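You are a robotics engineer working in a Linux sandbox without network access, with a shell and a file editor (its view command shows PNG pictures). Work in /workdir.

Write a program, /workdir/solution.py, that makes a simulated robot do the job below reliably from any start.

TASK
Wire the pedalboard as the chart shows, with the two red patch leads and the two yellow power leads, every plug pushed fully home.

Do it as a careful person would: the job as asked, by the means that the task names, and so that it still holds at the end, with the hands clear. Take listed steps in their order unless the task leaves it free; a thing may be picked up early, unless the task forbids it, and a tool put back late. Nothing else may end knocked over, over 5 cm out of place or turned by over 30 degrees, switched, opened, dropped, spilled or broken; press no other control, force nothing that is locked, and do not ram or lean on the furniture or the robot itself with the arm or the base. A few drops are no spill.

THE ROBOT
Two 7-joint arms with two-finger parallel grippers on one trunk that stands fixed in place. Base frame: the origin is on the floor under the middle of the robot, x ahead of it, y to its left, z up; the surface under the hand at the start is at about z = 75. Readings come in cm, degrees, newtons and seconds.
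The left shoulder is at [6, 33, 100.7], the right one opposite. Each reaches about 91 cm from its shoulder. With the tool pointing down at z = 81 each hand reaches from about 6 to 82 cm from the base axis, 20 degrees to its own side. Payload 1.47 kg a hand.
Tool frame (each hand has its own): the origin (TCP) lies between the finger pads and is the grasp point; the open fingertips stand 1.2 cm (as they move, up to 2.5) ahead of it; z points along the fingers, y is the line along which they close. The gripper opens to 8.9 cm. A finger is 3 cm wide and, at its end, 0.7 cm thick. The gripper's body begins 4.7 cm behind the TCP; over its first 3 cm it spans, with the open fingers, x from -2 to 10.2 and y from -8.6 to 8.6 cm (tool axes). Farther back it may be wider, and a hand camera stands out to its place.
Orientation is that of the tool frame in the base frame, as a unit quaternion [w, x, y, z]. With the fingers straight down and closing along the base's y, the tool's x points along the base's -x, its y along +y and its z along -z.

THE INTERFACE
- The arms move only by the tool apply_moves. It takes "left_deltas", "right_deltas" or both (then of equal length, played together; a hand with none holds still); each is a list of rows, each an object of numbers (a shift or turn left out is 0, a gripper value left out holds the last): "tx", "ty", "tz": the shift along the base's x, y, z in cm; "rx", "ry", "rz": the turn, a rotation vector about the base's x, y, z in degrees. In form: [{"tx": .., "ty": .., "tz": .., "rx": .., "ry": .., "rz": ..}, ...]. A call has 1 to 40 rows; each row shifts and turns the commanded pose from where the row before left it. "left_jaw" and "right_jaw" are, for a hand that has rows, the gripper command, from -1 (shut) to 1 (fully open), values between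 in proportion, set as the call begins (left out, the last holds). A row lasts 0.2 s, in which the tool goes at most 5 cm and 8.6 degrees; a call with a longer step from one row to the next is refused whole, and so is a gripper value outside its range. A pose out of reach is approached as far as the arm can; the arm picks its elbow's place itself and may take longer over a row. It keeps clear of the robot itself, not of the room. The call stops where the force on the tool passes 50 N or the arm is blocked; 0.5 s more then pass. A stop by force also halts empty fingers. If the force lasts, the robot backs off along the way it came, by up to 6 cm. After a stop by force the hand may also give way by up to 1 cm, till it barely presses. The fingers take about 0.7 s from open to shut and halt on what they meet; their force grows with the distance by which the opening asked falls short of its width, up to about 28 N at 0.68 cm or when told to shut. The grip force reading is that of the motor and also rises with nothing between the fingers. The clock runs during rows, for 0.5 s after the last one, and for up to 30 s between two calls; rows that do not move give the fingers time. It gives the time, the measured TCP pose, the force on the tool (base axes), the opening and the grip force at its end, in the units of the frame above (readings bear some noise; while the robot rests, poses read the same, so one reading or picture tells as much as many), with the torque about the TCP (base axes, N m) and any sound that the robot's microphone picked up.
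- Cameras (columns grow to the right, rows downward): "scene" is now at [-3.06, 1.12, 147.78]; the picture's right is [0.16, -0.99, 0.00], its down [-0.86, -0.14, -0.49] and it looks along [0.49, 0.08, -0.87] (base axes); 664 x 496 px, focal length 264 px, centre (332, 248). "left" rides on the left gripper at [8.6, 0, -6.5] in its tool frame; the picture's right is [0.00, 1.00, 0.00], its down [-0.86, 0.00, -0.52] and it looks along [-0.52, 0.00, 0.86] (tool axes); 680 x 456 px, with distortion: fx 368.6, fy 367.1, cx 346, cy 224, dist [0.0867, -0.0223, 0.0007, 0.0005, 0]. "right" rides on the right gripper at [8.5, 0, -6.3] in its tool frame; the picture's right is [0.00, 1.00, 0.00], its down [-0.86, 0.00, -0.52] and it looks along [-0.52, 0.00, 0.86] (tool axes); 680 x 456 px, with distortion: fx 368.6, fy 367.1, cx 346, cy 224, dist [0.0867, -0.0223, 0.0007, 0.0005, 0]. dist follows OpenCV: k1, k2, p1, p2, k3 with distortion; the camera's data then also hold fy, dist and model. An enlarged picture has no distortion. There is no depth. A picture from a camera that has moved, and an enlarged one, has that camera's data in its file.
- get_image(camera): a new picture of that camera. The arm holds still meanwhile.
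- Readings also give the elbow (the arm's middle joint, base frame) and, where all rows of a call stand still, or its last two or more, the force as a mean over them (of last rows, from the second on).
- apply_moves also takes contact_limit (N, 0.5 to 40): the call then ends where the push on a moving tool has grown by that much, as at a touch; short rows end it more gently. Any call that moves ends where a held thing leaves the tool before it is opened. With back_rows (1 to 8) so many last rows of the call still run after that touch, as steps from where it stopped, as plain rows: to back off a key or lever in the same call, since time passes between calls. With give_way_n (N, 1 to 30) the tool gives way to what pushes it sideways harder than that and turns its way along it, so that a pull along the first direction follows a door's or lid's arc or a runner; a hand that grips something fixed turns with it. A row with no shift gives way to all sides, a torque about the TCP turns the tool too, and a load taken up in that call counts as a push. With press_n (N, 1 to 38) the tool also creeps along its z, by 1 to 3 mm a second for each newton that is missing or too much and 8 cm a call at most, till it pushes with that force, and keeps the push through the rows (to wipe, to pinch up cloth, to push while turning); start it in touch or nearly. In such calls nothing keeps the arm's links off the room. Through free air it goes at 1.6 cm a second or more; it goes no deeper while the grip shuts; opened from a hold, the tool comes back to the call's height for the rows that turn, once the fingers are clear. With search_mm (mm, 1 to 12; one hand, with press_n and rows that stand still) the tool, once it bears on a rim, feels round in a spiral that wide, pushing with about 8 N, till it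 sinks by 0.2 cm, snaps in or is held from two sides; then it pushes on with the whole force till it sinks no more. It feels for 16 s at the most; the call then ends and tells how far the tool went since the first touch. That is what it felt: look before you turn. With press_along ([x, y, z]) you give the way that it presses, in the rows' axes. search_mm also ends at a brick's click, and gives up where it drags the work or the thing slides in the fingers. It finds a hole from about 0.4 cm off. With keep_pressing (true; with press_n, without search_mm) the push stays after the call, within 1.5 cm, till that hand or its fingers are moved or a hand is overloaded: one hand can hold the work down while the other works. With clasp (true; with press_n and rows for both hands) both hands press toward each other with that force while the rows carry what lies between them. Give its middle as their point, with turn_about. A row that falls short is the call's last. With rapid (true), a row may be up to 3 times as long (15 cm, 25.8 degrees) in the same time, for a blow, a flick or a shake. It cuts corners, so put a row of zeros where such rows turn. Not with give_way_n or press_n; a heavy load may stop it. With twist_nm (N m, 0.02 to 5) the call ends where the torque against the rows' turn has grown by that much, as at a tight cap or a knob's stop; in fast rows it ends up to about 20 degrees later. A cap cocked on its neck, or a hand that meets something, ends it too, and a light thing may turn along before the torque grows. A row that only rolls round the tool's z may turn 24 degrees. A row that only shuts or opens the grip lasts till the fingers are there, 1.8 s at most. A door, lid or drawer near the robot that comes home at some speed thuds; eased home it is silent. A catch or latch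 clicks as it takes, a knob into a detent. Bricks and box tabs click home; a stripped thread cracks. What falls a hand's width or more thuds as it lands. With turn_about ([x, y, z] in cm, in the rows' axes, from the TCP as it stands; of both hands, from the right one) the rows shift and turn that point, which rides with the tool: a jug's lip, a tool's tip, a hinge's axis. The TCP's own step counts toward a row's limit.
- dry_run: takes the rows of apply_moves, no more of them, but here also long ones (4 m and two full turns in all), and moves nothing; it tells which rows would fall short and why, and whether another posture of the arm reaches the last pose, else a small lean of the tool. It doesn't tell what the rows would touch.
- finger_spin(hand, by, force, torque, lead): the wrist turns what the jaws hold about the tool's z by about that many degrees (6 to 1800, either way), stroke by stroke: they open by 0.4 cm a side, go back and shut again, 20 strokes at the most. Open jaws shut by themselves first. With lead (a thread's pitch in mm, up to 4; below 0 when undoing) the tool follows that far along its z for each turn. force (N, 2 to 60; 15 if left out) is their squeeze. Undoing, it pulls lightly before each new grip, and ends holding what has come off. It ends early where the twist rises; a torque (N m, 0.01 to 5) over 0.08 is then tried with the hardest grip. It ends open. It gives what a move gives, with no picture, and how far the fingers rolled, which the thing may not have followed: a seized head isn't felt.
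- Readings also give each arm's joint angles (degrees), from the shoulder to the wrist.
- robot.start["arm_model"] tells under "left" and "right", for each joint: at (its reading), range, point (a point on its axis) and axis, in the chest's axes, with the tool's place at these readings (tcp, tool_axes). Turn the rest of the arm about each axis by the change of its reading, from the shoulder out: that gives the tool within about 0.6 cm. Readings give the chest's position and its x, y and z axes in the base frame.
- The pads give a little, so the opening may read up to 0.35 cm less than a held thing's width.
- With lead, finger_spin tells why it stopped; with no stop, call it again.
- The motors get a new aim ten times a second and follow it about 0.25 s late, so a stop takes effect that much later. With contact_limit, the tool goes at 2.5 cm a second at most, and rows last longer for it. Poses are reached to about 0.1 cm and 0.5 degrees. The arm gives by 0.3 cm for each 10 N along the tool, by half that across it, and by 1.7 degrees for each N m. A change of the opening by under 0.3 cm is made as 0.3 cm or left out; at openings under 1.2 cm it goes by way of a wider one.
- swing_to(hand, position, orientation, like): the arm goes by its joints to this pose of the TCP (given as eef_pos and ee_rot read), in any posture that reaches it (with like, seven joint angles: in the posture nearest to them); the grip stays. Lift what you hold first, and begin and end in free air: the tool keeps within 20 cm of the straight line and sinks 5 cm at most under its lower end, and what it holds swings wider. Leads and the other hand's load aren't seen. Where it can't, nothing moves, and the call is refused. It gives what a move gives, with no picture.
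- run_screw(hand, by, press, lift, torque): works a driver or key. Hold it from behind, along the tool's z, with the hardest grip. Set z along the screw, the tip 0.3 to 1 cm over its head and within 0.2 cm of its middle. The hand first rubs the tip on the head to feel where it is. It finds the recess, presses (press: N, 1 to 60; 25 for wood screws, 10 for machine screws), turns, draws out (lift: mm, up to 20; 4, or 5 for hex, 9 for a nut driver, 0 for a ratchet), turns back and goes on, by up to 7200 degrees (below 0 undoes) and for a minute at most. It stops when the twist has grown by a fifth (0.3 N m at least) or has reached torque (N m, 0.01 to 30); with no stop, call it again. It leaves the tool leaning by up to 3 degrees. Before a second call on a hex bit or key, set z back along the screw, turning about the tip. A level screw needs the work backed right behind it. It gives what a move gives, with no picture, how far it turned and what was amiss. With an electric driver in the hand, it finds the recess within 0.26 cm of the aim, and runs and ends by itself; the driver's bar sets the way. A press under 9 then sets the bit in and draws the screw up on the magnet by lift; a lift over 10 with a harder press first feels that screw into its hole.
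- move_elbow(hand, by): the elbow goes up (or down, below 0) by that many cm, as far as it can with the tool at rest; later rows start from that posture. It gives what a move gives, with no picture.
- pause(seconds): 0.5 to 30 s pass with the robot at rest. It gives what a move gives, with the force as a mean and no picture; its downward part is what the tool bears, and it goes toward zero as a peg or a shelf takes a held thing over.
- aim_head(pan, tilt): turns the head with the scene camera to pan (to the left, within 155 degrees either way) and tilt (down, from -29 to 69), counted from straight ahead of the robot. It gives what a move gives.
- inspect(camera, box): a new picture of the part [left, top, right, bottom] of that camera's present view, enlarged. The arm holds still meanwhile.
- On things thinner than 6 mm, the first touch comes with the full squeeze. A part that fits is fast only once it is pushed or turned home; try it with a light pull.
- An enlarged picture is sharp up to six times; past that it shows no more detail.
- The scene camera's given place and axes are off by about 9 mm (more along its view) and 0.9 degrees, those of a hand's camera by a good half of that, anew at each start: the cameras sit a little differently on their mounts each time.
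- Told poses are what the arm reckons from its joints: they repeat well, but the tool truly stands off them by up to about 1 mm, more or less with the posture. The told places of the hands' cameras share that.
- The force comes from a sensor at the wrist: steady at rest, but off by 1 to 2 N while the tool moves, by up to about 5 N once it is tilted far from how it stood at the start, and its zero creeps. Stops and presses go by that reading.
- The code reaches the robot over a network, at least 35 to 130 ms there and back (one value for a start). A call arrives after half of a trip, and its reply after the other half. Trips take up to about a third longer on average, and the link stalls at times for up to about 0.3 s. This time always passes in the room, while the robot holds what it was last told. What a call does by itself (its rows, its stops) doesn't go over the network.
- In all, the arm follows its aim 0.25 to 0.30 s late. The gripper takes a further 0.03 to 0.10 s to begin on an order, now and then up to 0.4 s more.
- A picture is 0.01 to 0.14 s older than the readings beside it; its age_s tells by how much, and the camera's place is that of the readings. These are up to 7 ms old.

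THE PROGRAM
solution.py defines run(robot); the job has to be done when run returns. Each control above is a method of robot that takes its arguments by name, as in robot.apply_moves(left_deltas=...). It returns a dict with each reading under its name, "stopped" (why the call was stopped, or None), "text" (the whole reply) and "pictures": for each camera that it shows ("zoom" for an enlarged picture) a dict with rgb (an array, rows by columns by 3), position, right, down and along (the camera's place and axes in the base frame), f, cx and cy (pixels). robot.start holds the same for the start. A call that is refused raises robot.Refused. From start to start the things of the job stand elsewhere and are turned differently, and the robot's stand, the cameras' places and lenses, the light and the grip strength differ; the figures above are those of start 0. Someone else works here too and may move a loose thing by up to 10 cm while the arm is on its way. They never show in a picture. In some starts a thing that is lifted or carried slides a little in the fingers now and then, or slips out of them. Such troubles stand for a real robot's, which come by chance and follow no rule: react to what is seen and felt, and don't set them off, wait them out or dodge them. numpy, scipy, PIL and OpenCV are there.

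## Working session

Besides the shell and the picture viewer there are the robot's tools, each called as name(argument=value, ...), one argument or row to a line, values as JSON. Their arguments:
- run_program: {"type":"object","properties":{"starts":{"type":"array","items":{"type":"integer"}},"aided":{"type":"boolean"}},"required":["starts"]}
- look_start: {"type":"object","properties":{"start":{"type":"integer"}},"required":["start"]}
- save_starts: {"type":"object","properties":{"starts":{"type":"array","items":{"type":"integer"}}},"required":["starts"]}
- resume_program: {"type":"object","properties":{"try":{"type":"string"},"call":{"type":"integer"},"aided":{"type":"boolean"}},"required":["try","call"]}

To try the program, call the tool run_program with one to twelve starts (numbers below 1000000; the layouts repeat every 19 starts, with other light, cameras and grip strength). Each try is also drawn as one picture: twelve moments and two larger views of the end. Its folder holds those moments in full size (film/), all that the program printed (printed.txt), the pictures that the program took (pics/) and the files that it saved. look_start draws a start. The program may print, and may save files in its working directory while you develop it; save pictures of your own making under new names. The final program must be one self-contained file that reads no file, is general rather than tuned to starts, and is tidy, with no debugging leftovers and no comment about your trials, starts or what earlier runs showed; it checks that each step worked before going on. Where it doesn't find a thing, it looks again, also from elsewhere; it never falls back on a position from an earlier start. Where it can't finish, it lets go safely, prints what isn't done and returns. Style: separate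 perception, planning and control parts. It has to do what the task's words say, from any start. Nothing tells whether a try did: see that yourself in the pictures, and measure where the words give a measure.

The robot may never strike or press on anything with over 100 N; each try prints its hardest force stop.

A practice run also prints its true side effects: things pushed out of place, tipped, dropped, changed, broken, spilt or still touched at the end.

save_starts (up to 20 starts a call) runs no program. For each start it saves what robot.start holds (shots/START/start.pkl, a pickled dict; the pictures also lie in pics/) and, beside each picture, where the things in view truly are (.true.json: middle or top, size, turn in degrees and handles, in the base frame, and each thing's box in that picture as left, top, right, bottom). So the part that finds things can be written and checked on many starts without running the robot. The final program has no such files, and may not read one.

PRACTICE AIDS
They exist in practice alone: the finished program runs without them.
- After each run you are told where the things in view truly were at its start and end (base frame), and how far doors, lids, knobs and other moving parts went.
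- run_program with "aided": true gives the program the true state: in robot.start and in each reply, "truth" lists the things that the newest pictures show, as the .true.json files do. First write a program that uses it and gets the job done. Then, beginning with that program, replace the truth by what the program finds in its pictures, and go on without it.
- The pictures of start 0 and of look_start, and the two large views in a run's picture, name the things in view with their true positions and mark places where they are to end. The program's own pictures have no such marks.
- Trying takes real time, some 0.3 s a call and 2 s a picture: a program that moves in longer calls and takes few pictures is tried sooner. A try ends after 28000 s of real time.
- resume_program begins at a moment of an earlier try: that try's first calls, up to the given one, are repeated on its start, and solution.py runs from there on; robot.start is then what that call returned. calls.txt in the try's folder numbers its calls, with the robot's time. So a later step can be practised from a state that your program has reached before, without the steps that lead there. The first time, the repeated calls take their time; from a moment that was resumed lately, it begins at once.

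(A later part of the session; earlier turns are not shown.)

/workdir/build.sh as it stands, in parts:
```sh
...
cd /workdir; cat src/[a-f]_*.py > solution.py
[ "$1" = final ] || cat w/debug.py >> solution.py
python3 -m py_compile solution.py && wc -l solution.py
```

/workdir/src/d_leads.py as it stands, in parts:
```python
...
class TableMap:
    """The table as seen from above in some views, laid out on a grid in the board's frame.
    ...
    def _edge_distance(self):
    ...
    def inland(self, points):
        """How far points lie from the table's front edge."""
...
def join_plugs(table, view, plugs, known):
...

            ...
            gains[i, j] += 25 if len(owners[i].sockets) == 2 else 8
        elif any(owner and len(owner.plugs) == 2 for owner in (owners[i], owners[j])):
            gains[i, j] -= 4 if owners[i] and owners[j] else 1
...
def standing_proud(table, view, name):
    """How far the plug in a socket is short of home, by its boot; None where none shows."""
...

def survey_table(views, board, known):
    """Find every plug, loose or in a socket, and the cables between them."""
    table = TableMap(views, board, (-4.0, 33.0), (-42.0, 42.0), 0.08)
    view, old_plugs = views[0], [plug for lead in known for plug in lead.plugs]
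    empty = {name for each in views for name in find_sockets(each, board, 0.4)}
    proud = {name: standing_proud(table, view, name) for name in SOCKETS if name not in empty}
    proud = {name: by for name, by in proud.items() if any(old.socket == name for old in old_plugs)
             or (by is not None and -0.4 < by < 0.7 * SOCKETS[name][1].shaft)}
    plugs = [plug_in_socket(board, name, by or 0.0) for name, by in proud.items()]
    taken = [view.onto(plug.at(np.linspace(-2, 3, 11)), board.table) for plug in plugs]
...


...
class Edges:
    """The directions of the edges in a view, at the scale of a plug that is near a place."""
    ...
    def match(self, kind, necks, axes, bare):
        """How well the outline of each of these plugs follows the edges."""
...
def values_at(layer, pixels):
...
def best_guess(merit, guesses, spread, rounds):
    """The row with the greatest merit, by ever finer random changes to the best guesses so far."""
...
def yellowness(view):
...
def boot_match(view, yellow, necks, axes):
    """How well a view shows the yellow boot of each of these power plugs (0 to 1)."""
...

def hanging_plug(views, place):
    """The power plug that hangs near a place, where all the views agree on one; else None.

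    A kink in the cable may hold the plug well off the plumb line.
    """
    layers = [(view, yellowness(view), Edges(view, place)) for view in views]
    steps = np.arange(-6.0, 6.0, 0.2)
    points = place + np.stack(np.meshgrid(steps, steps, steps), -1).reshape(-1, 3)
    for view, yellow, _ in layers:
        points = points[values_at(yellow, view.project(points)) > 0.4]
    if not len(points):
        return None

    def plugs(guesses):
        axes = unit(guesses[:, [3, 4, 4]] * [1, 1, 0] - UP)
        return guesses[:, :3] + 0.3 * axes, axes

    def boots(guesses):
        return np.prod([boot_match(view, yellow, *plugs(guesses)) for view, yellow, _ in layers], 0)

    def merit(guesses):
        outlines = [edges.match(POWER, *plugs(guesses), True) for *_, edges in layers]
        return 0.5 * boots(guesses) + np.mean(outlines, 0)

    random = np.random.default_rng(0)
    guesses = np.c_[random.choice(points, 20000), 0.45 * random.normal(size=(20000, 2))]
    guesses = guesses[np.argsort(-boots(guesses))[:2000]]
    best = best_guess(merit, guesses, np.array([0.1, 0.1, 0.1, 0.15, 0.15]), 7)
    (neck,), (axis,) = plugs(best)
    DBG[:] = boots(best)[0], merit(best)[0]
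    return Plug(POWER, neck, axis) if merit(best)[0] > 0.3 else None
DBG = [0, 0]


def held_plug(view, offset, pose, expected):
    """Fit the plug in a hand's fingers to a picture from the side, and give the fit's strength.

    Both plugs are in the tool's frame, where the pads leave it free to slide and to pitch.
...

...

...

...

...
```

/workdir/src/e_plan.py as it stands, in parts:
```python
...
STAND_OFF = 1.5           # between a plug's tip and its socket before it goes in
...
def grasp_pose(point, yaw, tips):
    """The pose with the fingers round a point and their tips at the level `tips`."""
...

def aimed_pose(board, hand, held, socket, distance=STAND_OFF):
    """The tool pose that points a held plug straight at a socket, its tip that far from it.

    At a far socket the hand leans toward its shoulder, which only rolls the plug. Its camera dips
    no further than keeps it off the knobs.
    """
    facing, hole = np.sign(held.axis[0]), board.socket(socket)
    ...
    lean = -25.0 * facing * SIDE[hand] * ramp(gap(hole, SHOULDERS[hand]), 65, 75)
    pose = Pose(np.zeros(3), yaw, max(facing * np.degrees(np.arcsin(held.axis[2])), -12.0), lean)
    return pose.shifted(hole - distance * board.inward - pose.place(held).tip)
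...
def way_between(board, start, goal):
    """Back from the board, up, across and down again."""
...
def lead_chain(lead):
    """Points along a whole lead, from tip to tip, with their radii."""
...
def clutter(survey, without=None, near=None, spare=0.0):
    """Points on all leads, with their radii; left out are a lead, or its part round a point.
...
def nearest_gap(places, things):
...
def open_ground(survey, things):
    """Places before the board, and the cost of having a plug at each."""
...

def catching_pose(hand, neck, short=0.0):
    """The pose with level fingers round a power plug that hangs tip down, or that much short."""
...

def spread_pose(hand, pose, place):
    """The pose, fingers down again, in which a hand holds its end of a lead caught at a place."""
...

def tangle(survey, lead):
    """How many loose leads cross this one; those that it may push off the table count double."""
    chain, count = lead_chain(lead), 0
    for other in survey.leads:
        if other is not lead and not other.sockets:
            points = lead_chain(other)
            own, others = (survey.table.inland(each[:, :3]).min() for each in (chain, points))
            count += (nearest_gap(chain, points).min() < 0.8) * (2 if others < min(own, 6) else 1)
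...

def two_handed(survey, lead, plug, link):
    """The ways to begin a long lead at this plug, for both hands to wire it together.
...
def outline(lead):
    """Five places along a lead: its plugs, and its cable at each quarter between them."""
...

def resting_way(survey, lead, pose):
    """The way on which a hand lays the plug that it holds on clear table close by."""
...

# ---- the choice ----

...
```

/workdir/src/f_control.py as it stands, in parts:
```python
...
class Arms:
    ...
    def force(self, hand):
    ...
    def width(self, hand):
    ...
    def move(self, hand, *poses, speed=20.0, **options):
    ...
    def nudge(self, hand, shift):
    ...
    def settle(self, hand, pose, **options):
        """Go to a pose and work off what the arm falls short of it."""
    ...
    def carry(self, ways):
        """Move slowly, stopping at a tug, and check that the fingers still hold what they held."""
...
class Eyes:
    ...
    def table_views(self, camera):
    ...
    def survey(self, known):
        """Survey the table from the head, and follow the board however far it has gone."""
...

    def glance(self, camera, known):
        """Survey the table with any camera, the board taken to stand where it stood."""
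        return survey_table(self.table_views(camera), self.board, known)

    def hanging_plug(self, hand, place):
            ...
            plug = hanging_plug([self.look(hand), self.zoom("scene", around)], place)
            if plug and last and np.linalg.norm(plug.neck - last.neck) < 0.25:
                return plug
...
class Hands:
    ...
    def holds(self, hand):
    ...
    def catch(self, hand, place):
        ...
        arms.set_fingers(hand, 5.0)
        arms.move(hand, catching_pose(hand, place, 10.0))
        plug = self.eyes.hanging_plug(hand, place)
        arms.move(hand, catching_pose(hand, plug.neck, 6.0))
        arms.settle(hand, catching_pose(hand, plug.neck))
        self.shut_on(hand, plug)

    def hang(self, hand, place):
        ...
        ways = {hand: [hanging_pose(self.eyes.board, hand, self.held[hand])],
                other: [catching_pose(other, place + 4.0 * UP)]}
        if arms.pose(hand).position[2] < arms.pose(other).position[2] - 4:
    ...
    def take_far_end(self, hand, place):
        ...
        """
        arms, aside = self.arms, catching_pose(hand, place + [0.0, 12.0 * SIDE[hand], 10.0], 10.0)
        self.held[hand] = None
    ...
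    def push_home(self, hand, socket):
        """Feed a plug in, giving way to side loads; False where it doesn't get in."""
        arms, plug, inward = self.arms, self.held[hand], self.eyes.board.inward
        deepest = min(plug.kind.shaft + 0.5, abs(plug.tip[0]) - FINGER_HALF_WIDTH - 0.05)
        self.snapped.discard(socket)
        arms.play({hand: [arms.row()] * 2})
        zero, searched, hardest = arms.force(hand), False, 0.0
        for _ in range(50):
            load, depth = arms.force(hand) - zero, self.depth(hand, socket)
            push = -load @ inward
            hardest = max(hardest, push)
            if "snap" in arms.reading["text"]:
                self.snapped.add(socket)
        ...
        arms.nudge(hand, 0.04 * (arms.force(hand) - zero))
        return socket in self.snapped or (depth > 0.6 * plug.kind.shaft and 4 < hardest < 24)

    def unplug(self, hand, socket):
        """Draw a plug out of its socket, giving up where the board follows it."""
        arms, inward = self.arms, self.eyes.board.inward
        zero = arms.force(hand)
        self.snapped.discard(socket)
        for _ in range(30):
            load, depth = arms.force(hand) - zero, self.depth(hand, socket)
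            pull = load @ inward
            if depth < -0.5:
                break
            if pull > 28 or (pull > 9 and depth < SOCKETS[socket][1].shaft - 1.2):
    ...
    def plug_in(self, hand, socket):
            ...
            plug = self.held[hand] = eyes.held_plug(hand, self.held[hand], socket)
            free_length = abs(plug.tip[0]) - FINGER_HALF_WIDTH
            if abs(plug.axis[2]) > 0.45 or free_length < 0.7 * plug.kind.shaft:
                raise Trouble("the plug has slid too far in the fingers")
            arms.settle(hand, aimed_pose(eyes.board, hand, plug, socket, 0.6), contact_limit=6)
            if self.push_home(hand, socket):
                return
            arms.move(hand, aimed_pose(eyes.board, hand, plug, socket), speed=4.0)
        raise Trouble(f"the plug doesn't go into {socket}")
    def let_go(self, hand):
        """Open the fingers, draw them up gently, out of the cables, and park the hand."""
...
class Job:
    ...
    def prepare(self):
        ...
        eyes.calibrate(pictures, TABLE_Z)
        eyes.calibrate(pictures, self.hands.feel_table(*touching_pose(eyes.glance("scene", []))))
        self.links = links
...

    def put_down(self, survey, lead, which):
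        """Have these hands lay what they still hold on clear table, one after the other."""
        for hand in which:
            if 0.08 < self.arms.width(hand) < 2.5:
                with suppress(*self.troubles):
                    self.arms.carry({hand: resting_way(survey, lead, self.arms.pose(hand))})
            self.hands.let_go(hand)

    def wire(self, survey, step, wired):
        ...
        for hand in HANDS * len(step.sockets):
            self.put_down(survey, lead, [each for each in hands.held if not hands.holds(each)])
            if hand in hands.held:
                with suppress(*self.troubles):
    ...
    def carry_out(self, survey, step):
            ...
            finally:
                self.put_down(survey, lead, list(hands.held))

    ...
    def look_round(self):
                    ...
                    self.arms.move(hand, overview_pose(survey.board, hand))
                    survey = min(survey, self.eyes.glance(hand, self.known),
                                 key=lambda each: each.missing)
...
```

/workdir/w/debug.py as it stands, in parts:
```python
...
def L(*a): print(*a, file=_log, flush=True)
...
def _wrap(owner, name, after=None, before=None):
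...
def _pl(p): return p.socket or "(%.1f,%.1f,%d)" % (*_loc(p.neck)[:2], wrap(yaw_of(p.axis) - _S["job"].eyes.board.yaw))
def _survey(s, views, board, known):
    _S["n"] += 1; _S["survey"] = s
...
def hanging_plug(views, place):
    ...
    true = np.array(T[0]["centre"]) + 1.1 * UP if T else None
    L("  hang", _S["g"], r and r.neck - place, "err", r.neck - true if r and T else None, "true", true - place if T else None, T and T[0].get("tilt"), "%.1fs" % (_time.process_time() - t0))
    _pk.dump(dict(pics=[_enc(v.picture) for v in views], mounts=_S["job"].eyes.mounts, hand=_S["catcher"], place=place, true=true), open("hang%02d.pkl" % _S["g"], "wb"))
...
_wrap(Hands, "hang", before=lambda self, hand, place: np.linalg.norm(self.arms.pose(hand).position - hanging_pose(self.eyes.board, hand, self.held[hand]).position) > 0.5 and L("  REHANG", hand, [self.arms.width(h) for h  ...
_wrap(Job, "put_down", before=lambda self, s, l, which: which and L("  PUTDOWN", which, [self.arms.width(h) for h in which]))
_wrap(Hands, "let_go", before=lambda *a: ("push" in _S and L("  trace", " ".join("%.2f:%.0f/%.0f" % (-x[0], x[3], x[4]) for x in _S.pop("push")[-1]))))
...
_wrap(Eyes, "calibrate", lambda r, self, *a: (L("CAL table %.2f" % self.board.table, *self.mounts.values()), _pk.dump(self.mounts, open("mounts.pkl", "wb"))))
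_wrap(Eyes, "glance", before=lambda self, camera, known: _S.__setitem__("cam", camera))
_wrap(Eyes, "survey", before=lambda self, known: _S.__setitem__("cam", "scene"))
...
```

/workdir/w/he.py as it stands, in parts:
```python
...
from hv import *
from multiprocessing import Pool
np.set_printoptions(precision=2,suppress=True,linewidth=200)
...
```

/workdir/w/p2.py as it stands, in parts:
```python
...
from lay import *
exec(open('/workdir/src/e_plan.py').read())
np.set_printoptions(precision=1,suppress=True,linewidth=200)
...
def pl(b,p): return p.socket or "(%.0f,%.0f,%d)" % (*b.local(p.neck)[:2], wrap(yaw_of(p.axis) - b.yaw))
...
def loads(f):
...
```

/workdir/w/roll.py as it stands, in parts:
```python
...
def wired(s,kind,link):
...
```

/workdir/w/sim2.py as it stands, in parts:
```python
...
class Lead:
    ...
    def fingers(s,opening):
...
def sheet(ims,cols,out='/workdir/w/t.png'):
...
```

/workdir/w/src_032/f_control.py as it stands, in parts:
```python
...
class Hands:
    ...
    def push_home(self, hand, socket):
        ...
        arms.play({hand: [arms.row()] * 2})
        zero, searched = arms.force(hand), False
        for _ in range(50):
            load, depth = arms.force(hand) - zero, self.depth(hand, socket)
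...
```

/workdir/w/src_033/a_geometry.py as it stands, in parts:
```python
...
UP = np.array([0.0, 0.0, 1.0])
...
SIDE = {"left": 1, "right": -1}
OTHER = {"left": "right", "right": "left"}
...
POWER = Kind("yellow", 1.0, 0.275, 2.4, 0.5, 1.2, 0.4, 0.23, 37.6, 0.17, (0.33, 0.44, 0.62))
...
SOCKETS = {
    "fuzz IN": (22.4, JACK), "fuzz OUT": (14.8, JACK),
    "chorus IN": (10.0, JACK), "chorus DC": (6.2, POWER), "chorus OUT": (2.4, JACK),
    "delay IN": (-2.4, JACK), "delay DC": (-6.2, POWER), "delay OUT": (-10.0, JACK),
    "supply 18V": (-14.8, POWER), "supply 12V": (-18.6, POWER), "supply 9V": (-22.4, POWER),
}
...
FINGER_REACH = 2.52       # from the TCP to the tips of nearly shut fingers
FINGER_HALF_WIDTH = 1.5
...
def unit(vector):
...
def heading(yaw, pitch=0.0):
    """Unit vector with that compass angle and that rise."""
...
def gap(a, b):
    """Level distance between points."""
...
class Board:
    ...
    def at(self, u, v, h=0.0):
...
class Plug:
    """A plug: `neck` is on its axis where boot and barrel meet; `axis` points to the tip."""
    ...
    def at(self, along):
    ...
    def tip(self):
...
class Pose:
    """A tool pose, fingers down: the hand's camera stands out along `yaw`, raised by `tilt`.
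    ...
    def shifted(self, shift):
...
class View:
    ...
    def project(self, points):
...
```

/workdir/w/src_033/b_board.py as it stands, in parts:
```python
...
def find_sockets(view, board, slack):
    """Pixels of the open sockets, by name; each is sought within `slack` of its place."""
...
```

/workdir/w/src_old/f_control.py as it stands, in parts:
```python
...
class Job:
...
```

View /workdir/w/t.png

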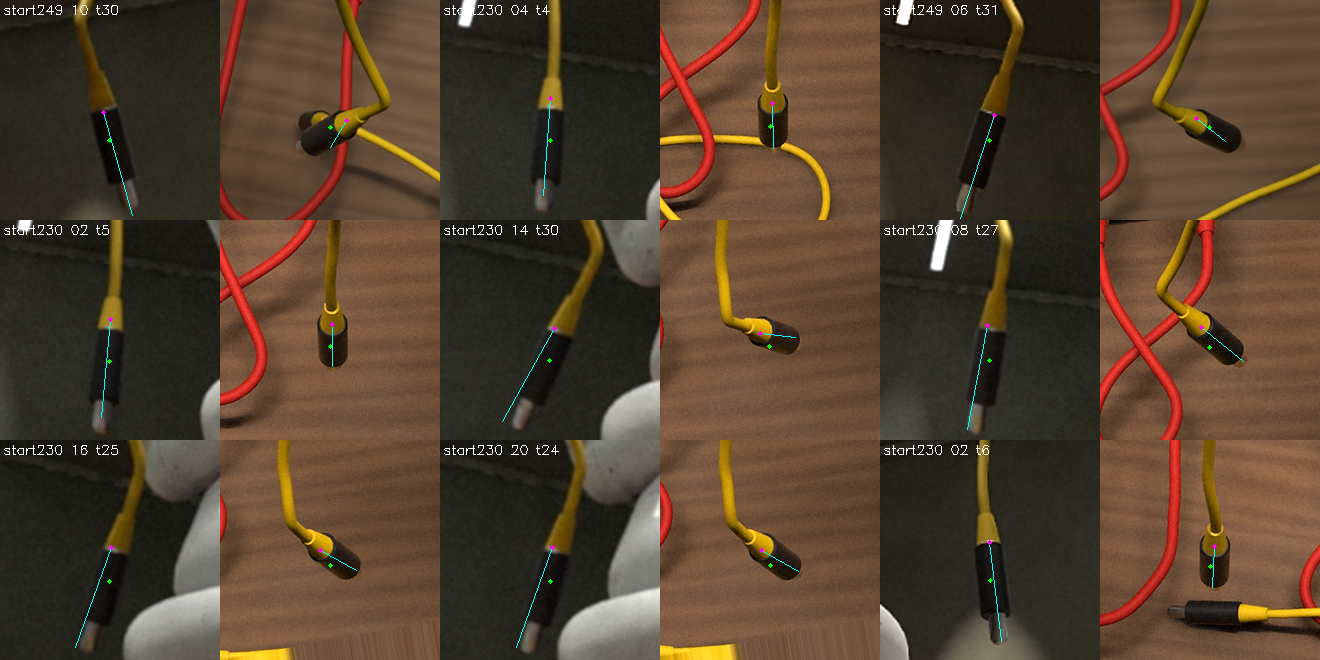

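```bash
cd /workdir && python3 - <<'EOF'
p='src/d_leads.py'; s=open(p).read()
a=s.index('def hanging_plug('); b=s.index('def held_plug(')
s=s[:a]+'''def hanging_plug(views, place):
    """The power plug that hangs near a place, as a near and a far view show it; else None.

    A kink in the cable may hold the plug well off the plumb line. A guess is a point in the boot,
    the plug's slope along x and y, and how far the second view's line of sight passes that point.
    """
    yellows, edges = [yellowness(view) for view in views], [Edges(view, place) for view in views]
    steps = np.arange(-6.0, 6.0, 0.2)
    points = place + np.stack(np.meshgrid(steps, steps, steps), -1).reshape(-1, 3)
    for view, yellow in zip(views, yellows):
        points = points[values_at(yellow, view.project(points)) > 0.4]
    if not len(points):
        return None
    past = unit(np.cross(*(place - view.position for view in views)))

    def plugs(guesses, k):
        axes = unit(guesses[:, [3, 4, 4]] * [1, 1, 0] - UP)
        return guesses[:, :3] + 0.3 * axes + k * guesses[:, 5:] * past, axes

    def boots(guesses):
        return np.prod([boot_match(views[k], yellows[k], *plugs(guesses, k)) for k in (0, 1)], 0)

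    def merit(guesses):
        outlines = sum(edges[k].match(POWER, *plugs(guesses, k), True) for k in (0, 1))
        return (boots(guesses) + outlines) / 2 - 0.1 * guesses[:, 5] ** 2

    random = np.random.default_rng(0)
    guesses = np.c_[random.choice(points, 30000), random.normal(0, (0.45, 0.45, 0.2), (30000, 3))]
    guesses = guesses[np.argsort(-boots(guesses))[:4000]]
    best = best_guess(merit, guesses, np.full(6, 0.12), 7)
    (neck,), (axis,) = plugs(best, 0)
    DBG[:] = boots(best)[0], merit(best)[0]
    return Plug(POWER, neck, axis) if merit(best)[0] > 0.45 else None
DBG = [0, 0]


'''+s[b:]
open(p,'w').write(s)
EOF
python3 w/he.py; sed -i '/DBG/d' src/d_leads.py; sed -i 's/^from multiprocessing import Pool/from multiprocessing import Pool\nDBG=[0,0]/' w/he.py
cat > w/q3.py <<'EOF'
import sys; sys.path.insert(0,'/workdir/w')
from p2 import *
for f in sys.argv[1:]:
    V,b,known,d=loads(f); s=survey_table(V,b,known)
    print(f[-22:],[(pl(b,l.plugs[0]),round(s.table.inland(lead_chain(l)[:,:3]).min(),2),round(s.table.inland(outline(l)).min(),2),tangle(s,l)) for l in s.leads if l.kind is POWER])
EOF
python3 w/q3.py runs/038_start{192,249,230,154}/sv06.pkl | sed 's/np.float64//g;s/np.int64//g'
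```

```text
92 median [ 0.04 -0.04  0.01] p90 [0.17 0.14 0.15] tilt err [0.31 0.77 2.15] time 0.512589667673913 boots [0.56 0.93 0.99] merit [0.89 1.05 1.12]
033_start258/hang04.pkl [ 0.12 -0.2   0.18] 2 2 b0.99 m1.07
038_start249/hang06.pkl [ 0.22 -0.02 -0.17] 31 31 b1.00 m1.14
032_start235/hang02.pkl [ 0.19 -0.07 -0.16] 2 1 b0.99 m1.10
033_start237/hang04.pkl [-0.15  0.02  0.2 ] 2 2 b1.00 m1.17
032_start236/hang02.pkl [-0.22  0.06  0.12] 2 2 b0.99 m1.10
038_start249/hang08.pkl [ 0.17 -0.08 -0.15] 4 4 b0.98 m1.11
032_start233/hang02.pkl [-0.14 -0.08  0.17] 2 2 b0.99 m1.10
038_start230/hang06.pkl [ 0.08 -0.17 -0.14] 31 32 b1.00 m1.15
033_start261/hang02.pkl [-0.15 -0.1   0.14] 3 2 b0.96 m1.14
/038_start192/sv06.pkl [('(21,-6,-114)', (4.32), (4.4), (2)), ('(24,1,96)', (3.6), (4.0), (1))]
/038_start249/sv06.pkl [('(24,1,88)', (3.59), (3.6), (2)), ('(20,-6,-102)', (2.64), (2.88), (1))]
/038_start230/sv06.pkl [('(20,-6,-111)', (2.64), (2.8), (1)), ('(24,1,88)', (3.52), (3.6), (2))]
/038_start154/sv06.pkl [('(24,1,89)', (3.52), (3.6), (2)), ('(25,-6,-95)', (2.57), (2.88), (1))]
```

```bash
cd /workdir && cat > w/q4.py <<'EOF'
import sys; sys.path.insert(0,'/workdir/w')
from p2 import *
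ims=[]
for f in sys.argv[1:]:
    V,b,known,d=loads(f); t=TableMap(V,b,(-4.0, 33.0), (-42.0, 42.0), 0.08)
    im=cv2.imread(f[:-3]+'jpg')[:,:,::-1].copy(); e=t._edge_distance[:,::-1]
    im[(e>0)&(e<.17)]=(0,255,0); ims.append(cv2.resize(im[150:],None,fx=.7,fy=.7))
sheet(ims,2)
EOF
python3 w/q4.py runs/038_start{192,249,230,154}/sv06.pkl runs/035_start{229,247}/sv02.pkl
```

```text
(no output)
```

View /workdir/w/t.png

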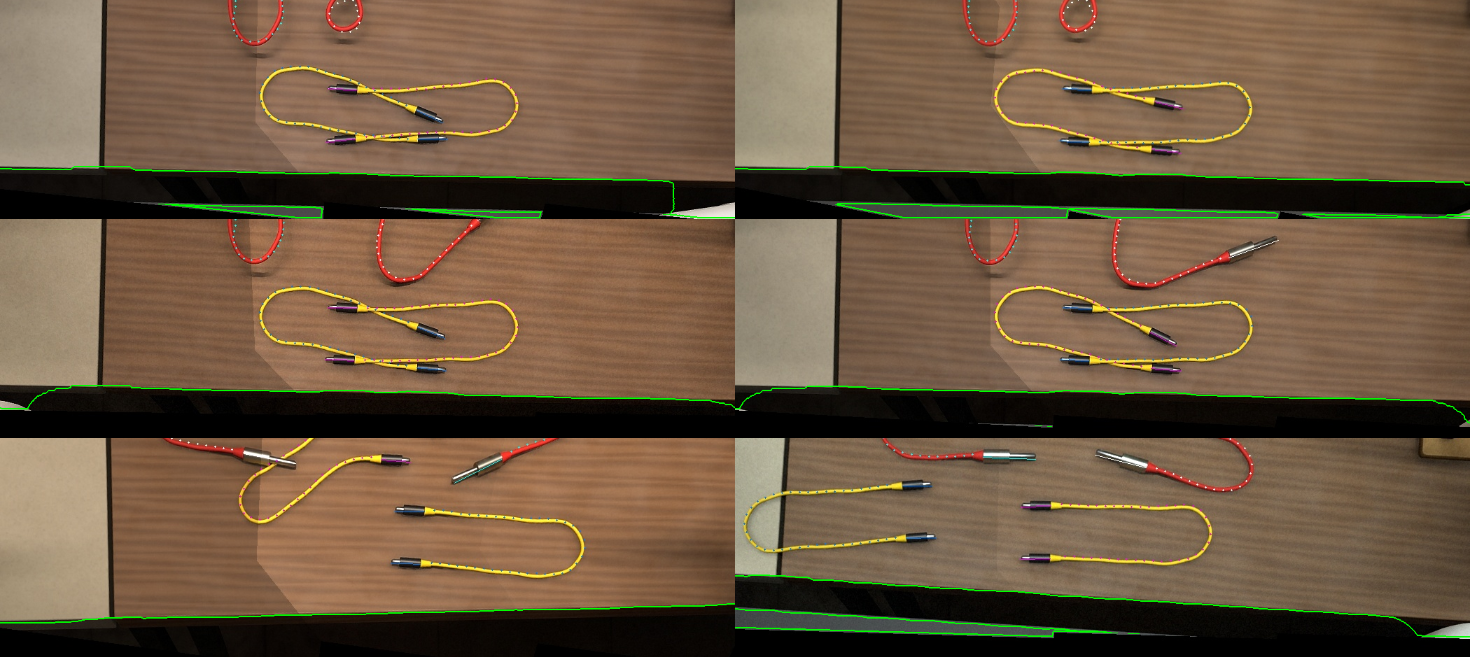

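```bash
cd /workdir && python3 - <<'EOF'
def rep(a,b):
    global s
    assert s.count(a)==1,(s.count(a),a)
    s=s.replace(a,b)
p='src/e_plan.py'; s=open(p).read()
a=s.index('def tangle(survey'); b=s.index('def two_handed(')
s=s[:a]+'''def tangle(survey, lead):
    """How many loose leads lie on or under this one."""
    return sum(nearest_gap(lead_chain(lead), lead_chain(other)).min() < 0.8
               for other in survey.leads if other is not lead and not other.sockets)


'''+s[b:]
a=s.index('def catching_pose('); b=s.index('def spread_pose(')
s=s[:a]+'''def catching_pose(hand, plug, short=0.0):
    """The pose with the fingers round a hanging plug from the side, or that much short of it.

    They follow the plug's slant as far as the wrist stays well above the table.
    """
    yaw = 75.0 * SIDE[hand]
    slant = np.degrees(np.arctan2(plug.axis @ heading(yaw), -plug.axis[2]))
    pose = Pose(plug.at(0.3), yaw, -90.0 + np.clip(slant, -10.0, 35.0))
    return pose.shifted(short * heading(yaw) - (FINGER_REACH - 1.1) * pose.axes[:, 2])


def waiting_pose(hand, place, short):
    """The same for a plug that would hang straight down from a place."""
    return catching_pose(hand, Plug(POWER, place, -UP), short)


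'''+s[b:]
rep('''def aimed_pose(board, hand, held, socket, distance=STAND_OFF):
    """The tool pose that points a held plug straight at a socket, its tip that far from it.

    At a far socket the hand leans toward its shoulder, which only rolls the plug. Its camera dips
    no further than keeps it off the knobs.
    """''','''def free_length(held):
    """How far the tip of a held plug stands out past the fingers."""
    corners = [(FINGER_HALF_WIDTH * np.sign(held.axis[0]), 0, z) for z in (1.0, FINGER_REACH)]
    return ((held.tip - corners) @ held.axis).min()


def aimed_pose(board, hand, held, socket, distance=STAND_OFF):
    """The tool pose that points a held plug straight at a socket, its tip that far from it.

    At a far socket the hand leans toward its shoulder, which only rolls the plug. It tilts over
    the board no further than keeps it off the knobs.
    """''')
rep('''max(facing * np.degrees(np.arcsin(held.axis[2])), -12.0), lean)''','''facing * max(np.degrees(np.arcsin(held.axis[2])), -12.0), lean)''')
a=s.index('def resting_way('); b=s.index('# ---- the choice')
s=s[:a]+'''def resting_way(survey, lead, pose, anchors):
    """The way on which a hand lays its plug on clear table, with slack to the lead's held ends."""
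    places, costs = open_ground(survey, clutter(survey, lead))
    for anchor in anchors:
        costs += 3 * np.maximum(gap(places, anchor) - 0.75 * lead.kind.cable, 0)
    place = places[(costs + 0.4 * gap(places, pose.position)).argmin()]
    return way_between(survey.board, pose, grasp_pose(place, pose.yaw, survey.board.table + 0.4))


'''+s[b:]
open(p,'w').write(s)

p='src/d_leads.py'; s=open(p).read()
rep('''        elif any(owner and len(owner.plugs) == 2''','''        elif owners[i] and owners[j] and plugs[i].socket and plugs[j].socket:
            gains[i, j] -= 100
        elif any(owner and len(owner.plugs) == 2''')
rep('''def survey_table(views, board, known):
    """Find every plug, loose or in a socket, and the cables between them."""
    table = TableMap(views, board, (-4.0, 33.0), (-42.0, 42.0), 0.08)
    view, old_plugs = views[0], [plug for lead in known for plug in lead.plugs]
    empty = {name for each in views for name in find_sockets(each, board, 0.4)}
    proud = {name: standing_proud(table, view, name) for name in SOCKETS if name not in empty}
    proud = {name: by for name, by in proud.items() if any(old.socket == name for old in old_plugs)
             or (by is not None and -0.4 < by < 0.7 * SOCKETS[name][1].shaft)}
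''','''def filled_sockets(table, views, expected):
    """The sockets that have a plug, each with how far it is short of home, if that shows."""
    empty = {name for view in views for name in find_sockets(view, table.board, 0.4)}
    proud = {name: standing_proud(table, views[0], name) for name in SOCKETS if name not in empty}
    return {name: by for name, by in proud.items()
            if name in expected or (by is not None and -0.4 < by < 0.7 * SOCKETS[name][1].shaft)}


def survey_table(views, board, known, proud=None):
    """Find the plugs on the table, those in sockets unless given, and the cables between them."""
    table = TableMap(views, board, (-4.0, 33.0), (-42.0, 42.0), 0.08)
    view, old_plugs = views[0], [plug for lead in known for plug in lead.plugs]
    if proud is None:
        proud = filled_sockets(table, views, [old.socket for old in old_plugs])
''')
open(p,'w').write(s)

p='src/f_control.py'; s=open(p).read()
rep('''    def glance(self, camera, known):
        """Survey the table with any camera, the board taken to stand where it stood."""
        return survey_table(self.table_views(camera), self.board, known)
''','''    def glance(self, camera, known, proud):
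        """Survey the table with any camera, the board and its sockets taken as they were."""
        return survey_table(self.table_views(camera), self.board, known, proud)
''')
rep('''eyes.glance("scene", [])''','''eyes.glance("scene", [], {})''')
rep('''self.eyes.glance(hand, self.known),''','''self.eyes.glance(hand, self.known, survey.proud),''')
rep('''        arms.move(hand, catching_pose(hand, place, 10.0))
        plug = self.eyes.hanging_plug(hand, place)
        arms.move(hand, catching_pose(hand, plug.neck, 6.0))
        arms.settle(hand, catching_pose(hand, plug.neck))
''','''        arms.move(hand, waiting_pose(hand, place, 10.0))
        plug = self.eyes.hanging_plug(hand, place)
        arms.move(hand, catching_pose(hand, plug, 6.0))
        arms.settle(hand, catching_pose(hand, plug))
''')
rep('''[catching_pose(other, place + 4.0 * UP)]''','''[waiting_pose(other, place + 4.0 * UP, 0.0)]''')
rep('''self.arms, catching_pose(hand, place + [0.0, 12.0''','''self.arms, waiting_pose(hand, place + [0.0, 12.0''')
rep('''            if plug and last and np.linalg.norm(plug.neck - last.neck) < 0.25:''','''            if plug and last and np.linalg.norm(plug.tip - last.tip) < 0.3:''')
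rep('''        """Feed a plug in, giving way to side loads; False where it doesn't get in."""
        arms, plug, inward = self.arms, self.held[hand], self.eyes.board.inward
        deepest = min(plug.kind.shaft + 0.5, abs(plug.tip[0]) - FINGER_HALF_WIDTH - 0.05)
''','''        """Feed a plug in as far as it goes, giving way to side loads; True where it snaps home."""
        arms, plug, inward = self.arms, self.held[hand], self.eyes.board.inward
        deepest = min(plug.kind.shaft + 0.5, free_length(plug) - 0.05)
''')
rep('''        zero, searched, hardest = arms.force(hand), False, 0.0
''','''        zero, searched = arms.force(hand), False
''')
rep('''            hardest = max(hardest, push)
''','')
rep('''        return socket in self.snapped or (depth > 0.6 * plug.kind.shaft and 4 < hardest < 24)
''','''        return socket in self.snapped

    def sticks(self, hand, slack):
        """Whether the held plug withstands a light pull; `slack` is the force read in free air."""
        arms, inward = self.arms, self.eyes.board.inward
        for _ in range(3):
            arms.nudge(hand, -0.15 * inward)
            if (arms.force(hand) - slack) @ inward > 3:
                arms.nudge(hand, 0.15 * inward)
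                return True
        return False
''')
rep('''            free_length = abs(plug.tip[0]) - FINGER_HALF_WIDTH
            if abs(plug.axis[2]) > 0.45 or free_length < 0.7 * plug.kind.shaft:
''','''            if not -0.45 < plug.axis[2] < 0.65 or free_length(plug) < 0.7 * plug.kind.shaft:
''')
rep('''            if self.push_home(hand, socket):
                return
''','''            slack = arms.force(hand)
            if self.push_home(hand, socket) or self.sticks(hand, slack):
                return
''')
rep('''    def put_down(self, survey, lead, which):
        """Have these hands lay what they still hold on clear table, one after the other."""
        for hand in which:
            if 0.08 < self.arms.width(hand) < 2.5:
                with suppress(*self.troubles):
                    self.arms.carry({hand: resting_way(survey, lead, self.arms.pose(hand))})
            self.hands.let_go(hand)
''','''    def put_down(self, survey, lead, wired, which):
        """Have these hands lay what they still hold on clear table, one after the other."""
        arms = self.arms
        for hand in which:
            anchors = [plug.tail for plug in wired.plugs]
            anchors += [arms.pose(OTHER[hand]).position] * self.hands.holds(OTHER[hand])
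            if 0.08 < arms.width(hand) < 2.5:
                with suppress(*self.troubles):
                    arms.carry({hand: resting_way(survey, lead, arms.pose(hand), anchors)})
            self.hands.let_go(hand)
''')
rep('''            self.put_down(survey, lead, [each for each in hands.held if not hands.holds(each)])
''','''            loose = [each for each in hands.held if not hands.holds(each)]
            self.put_down(survey, lead, wired, loose)
''')
rep('''self.put_down(survey, lead, list(hands.held))''','''self.put_down(survey, lead, wired, list(hands.held))''')
open(p,'w').write(s)

p='w/debug.py'; s=open(p).read()
rep('def _survey(s, views, board, known):','def _survey(s, views, board, known, proud=None):')
rep('lambda self, s, l, which: which','lambda self, s, l, w, which: which')
rep('lambda self, camera, known: _S','lambda self, camera, *a: _S')
rep('''"err", r.neck - true if r and T else None''','''"err", r.at(1.1) - true + 1.1 * UP if r and T else None, "ax", r and r.axis[:2]''')
rep('''_wrap(Job, "put_down"''','''_wrap(Hands, "sticks", lambda r, *a: L("  STICKS", r))
_wrap(Job, "put_down"''')
open(p,'w').write(s)
EOF
cat w/lg.sh; ./build.sh && python3 w/p2.py runs/033_start230/sv08.pkl runs/033_start249/sv07.pkl runs/038_start192/sv06.pkl runs/038_start249/sv11.pkl runs/038_start230/sv2[56].pkl
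```

```text
#!/bin/bash
# short log
for d in "$@"; do echo "=== $d"; grep -v -e '    carry' -e '    park' -e 'stops so far' -e '^CAL' -e '  close (' -e '^  \[[0-9]*\] \[.stopped' $d/log.txt | sed -e 's/ call [0-9]* t [0-9.]* board [-0-9. ]*\[/ [/' -e "s/'//g" -e 's/ | .*//' -e 's/; the commanded pose.*//' -e 's/ {.*//' -e 's/r:fuzz OUT-chorus IN, /R1 /' -e 's/r:chorus OUT-delay IN, /R2 /' -e 's/y:delay DC-supply 12V/Y1/' -e 's/y:chorus DC-supply 9V/Y2/' -e 's/the force on the tool changed by as much as was asked.*/TOUCH/' | uniq | cut -c1-${W:-170}; done
2264 solution.py
33_start230/sv08.pkl 1.4 0.4 y(19,-6,-96)>choru @(19,7) l-95/2.1+6.0 c17.5 | y(19,-6,-96)>choru @(19,-1) r-95/2.1+6.0 c21.0 | y(19,-6,-96)>choruB @(19,7) l85/2.1+6.0 c21.7
33_start249/sv07.pkl 1.4 0.4 y(19,-6,-95)>choru @(19,7) l-95/2.1+6.0 c19.6 | y(19,-6,-95)>choru @(19,-1) r-95/2.1+6.0 c23.1 | y(19,-6,-95)>choruB @(19,7) l85/2.1+6.0 c23.8
38_start192/sv06.pkl 1.3 0.4 y(21,-6,-114)>choru @(19,7) l-113/1.8 c18.8 | y(21,-6,-114)>choruB @(19,7) l67/1.8 c22.8 | y(21,-6,-114)>choru @(19,-1) r-113/1.8 c23.6
38_start249/sv11.pkl 1.1 0.0 ydelay DC>delay @(19,7) l2/2.0 c10.4 | ysupply 9V>choru @(19,-1) r2/2.0 c12.3 | ydelay DC>delay @(19,-1) r2/2.0 c12.3
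38_start230/sv25.pkl 1.3 0.2 ypinch(17,-6)>TOW(16,-5) l-97/1.4 c8.9 | ypinch(17,-4)>TOW(15,-3) l-93/1.4 c8.9 | ypinch(17,-2)>TOW(16,-4) l-93/1.4 c9.3
38_start230/sv26.pkl 1.4 0.3 y(18,4,67)>choru @(18,8) l71/2.1 c2.4 | y(15,3,88)>choru @(19,0) r92/1.5 c3.9 | y(18,4,67)>choru @(19,0) r71/2.1 c5.4
```

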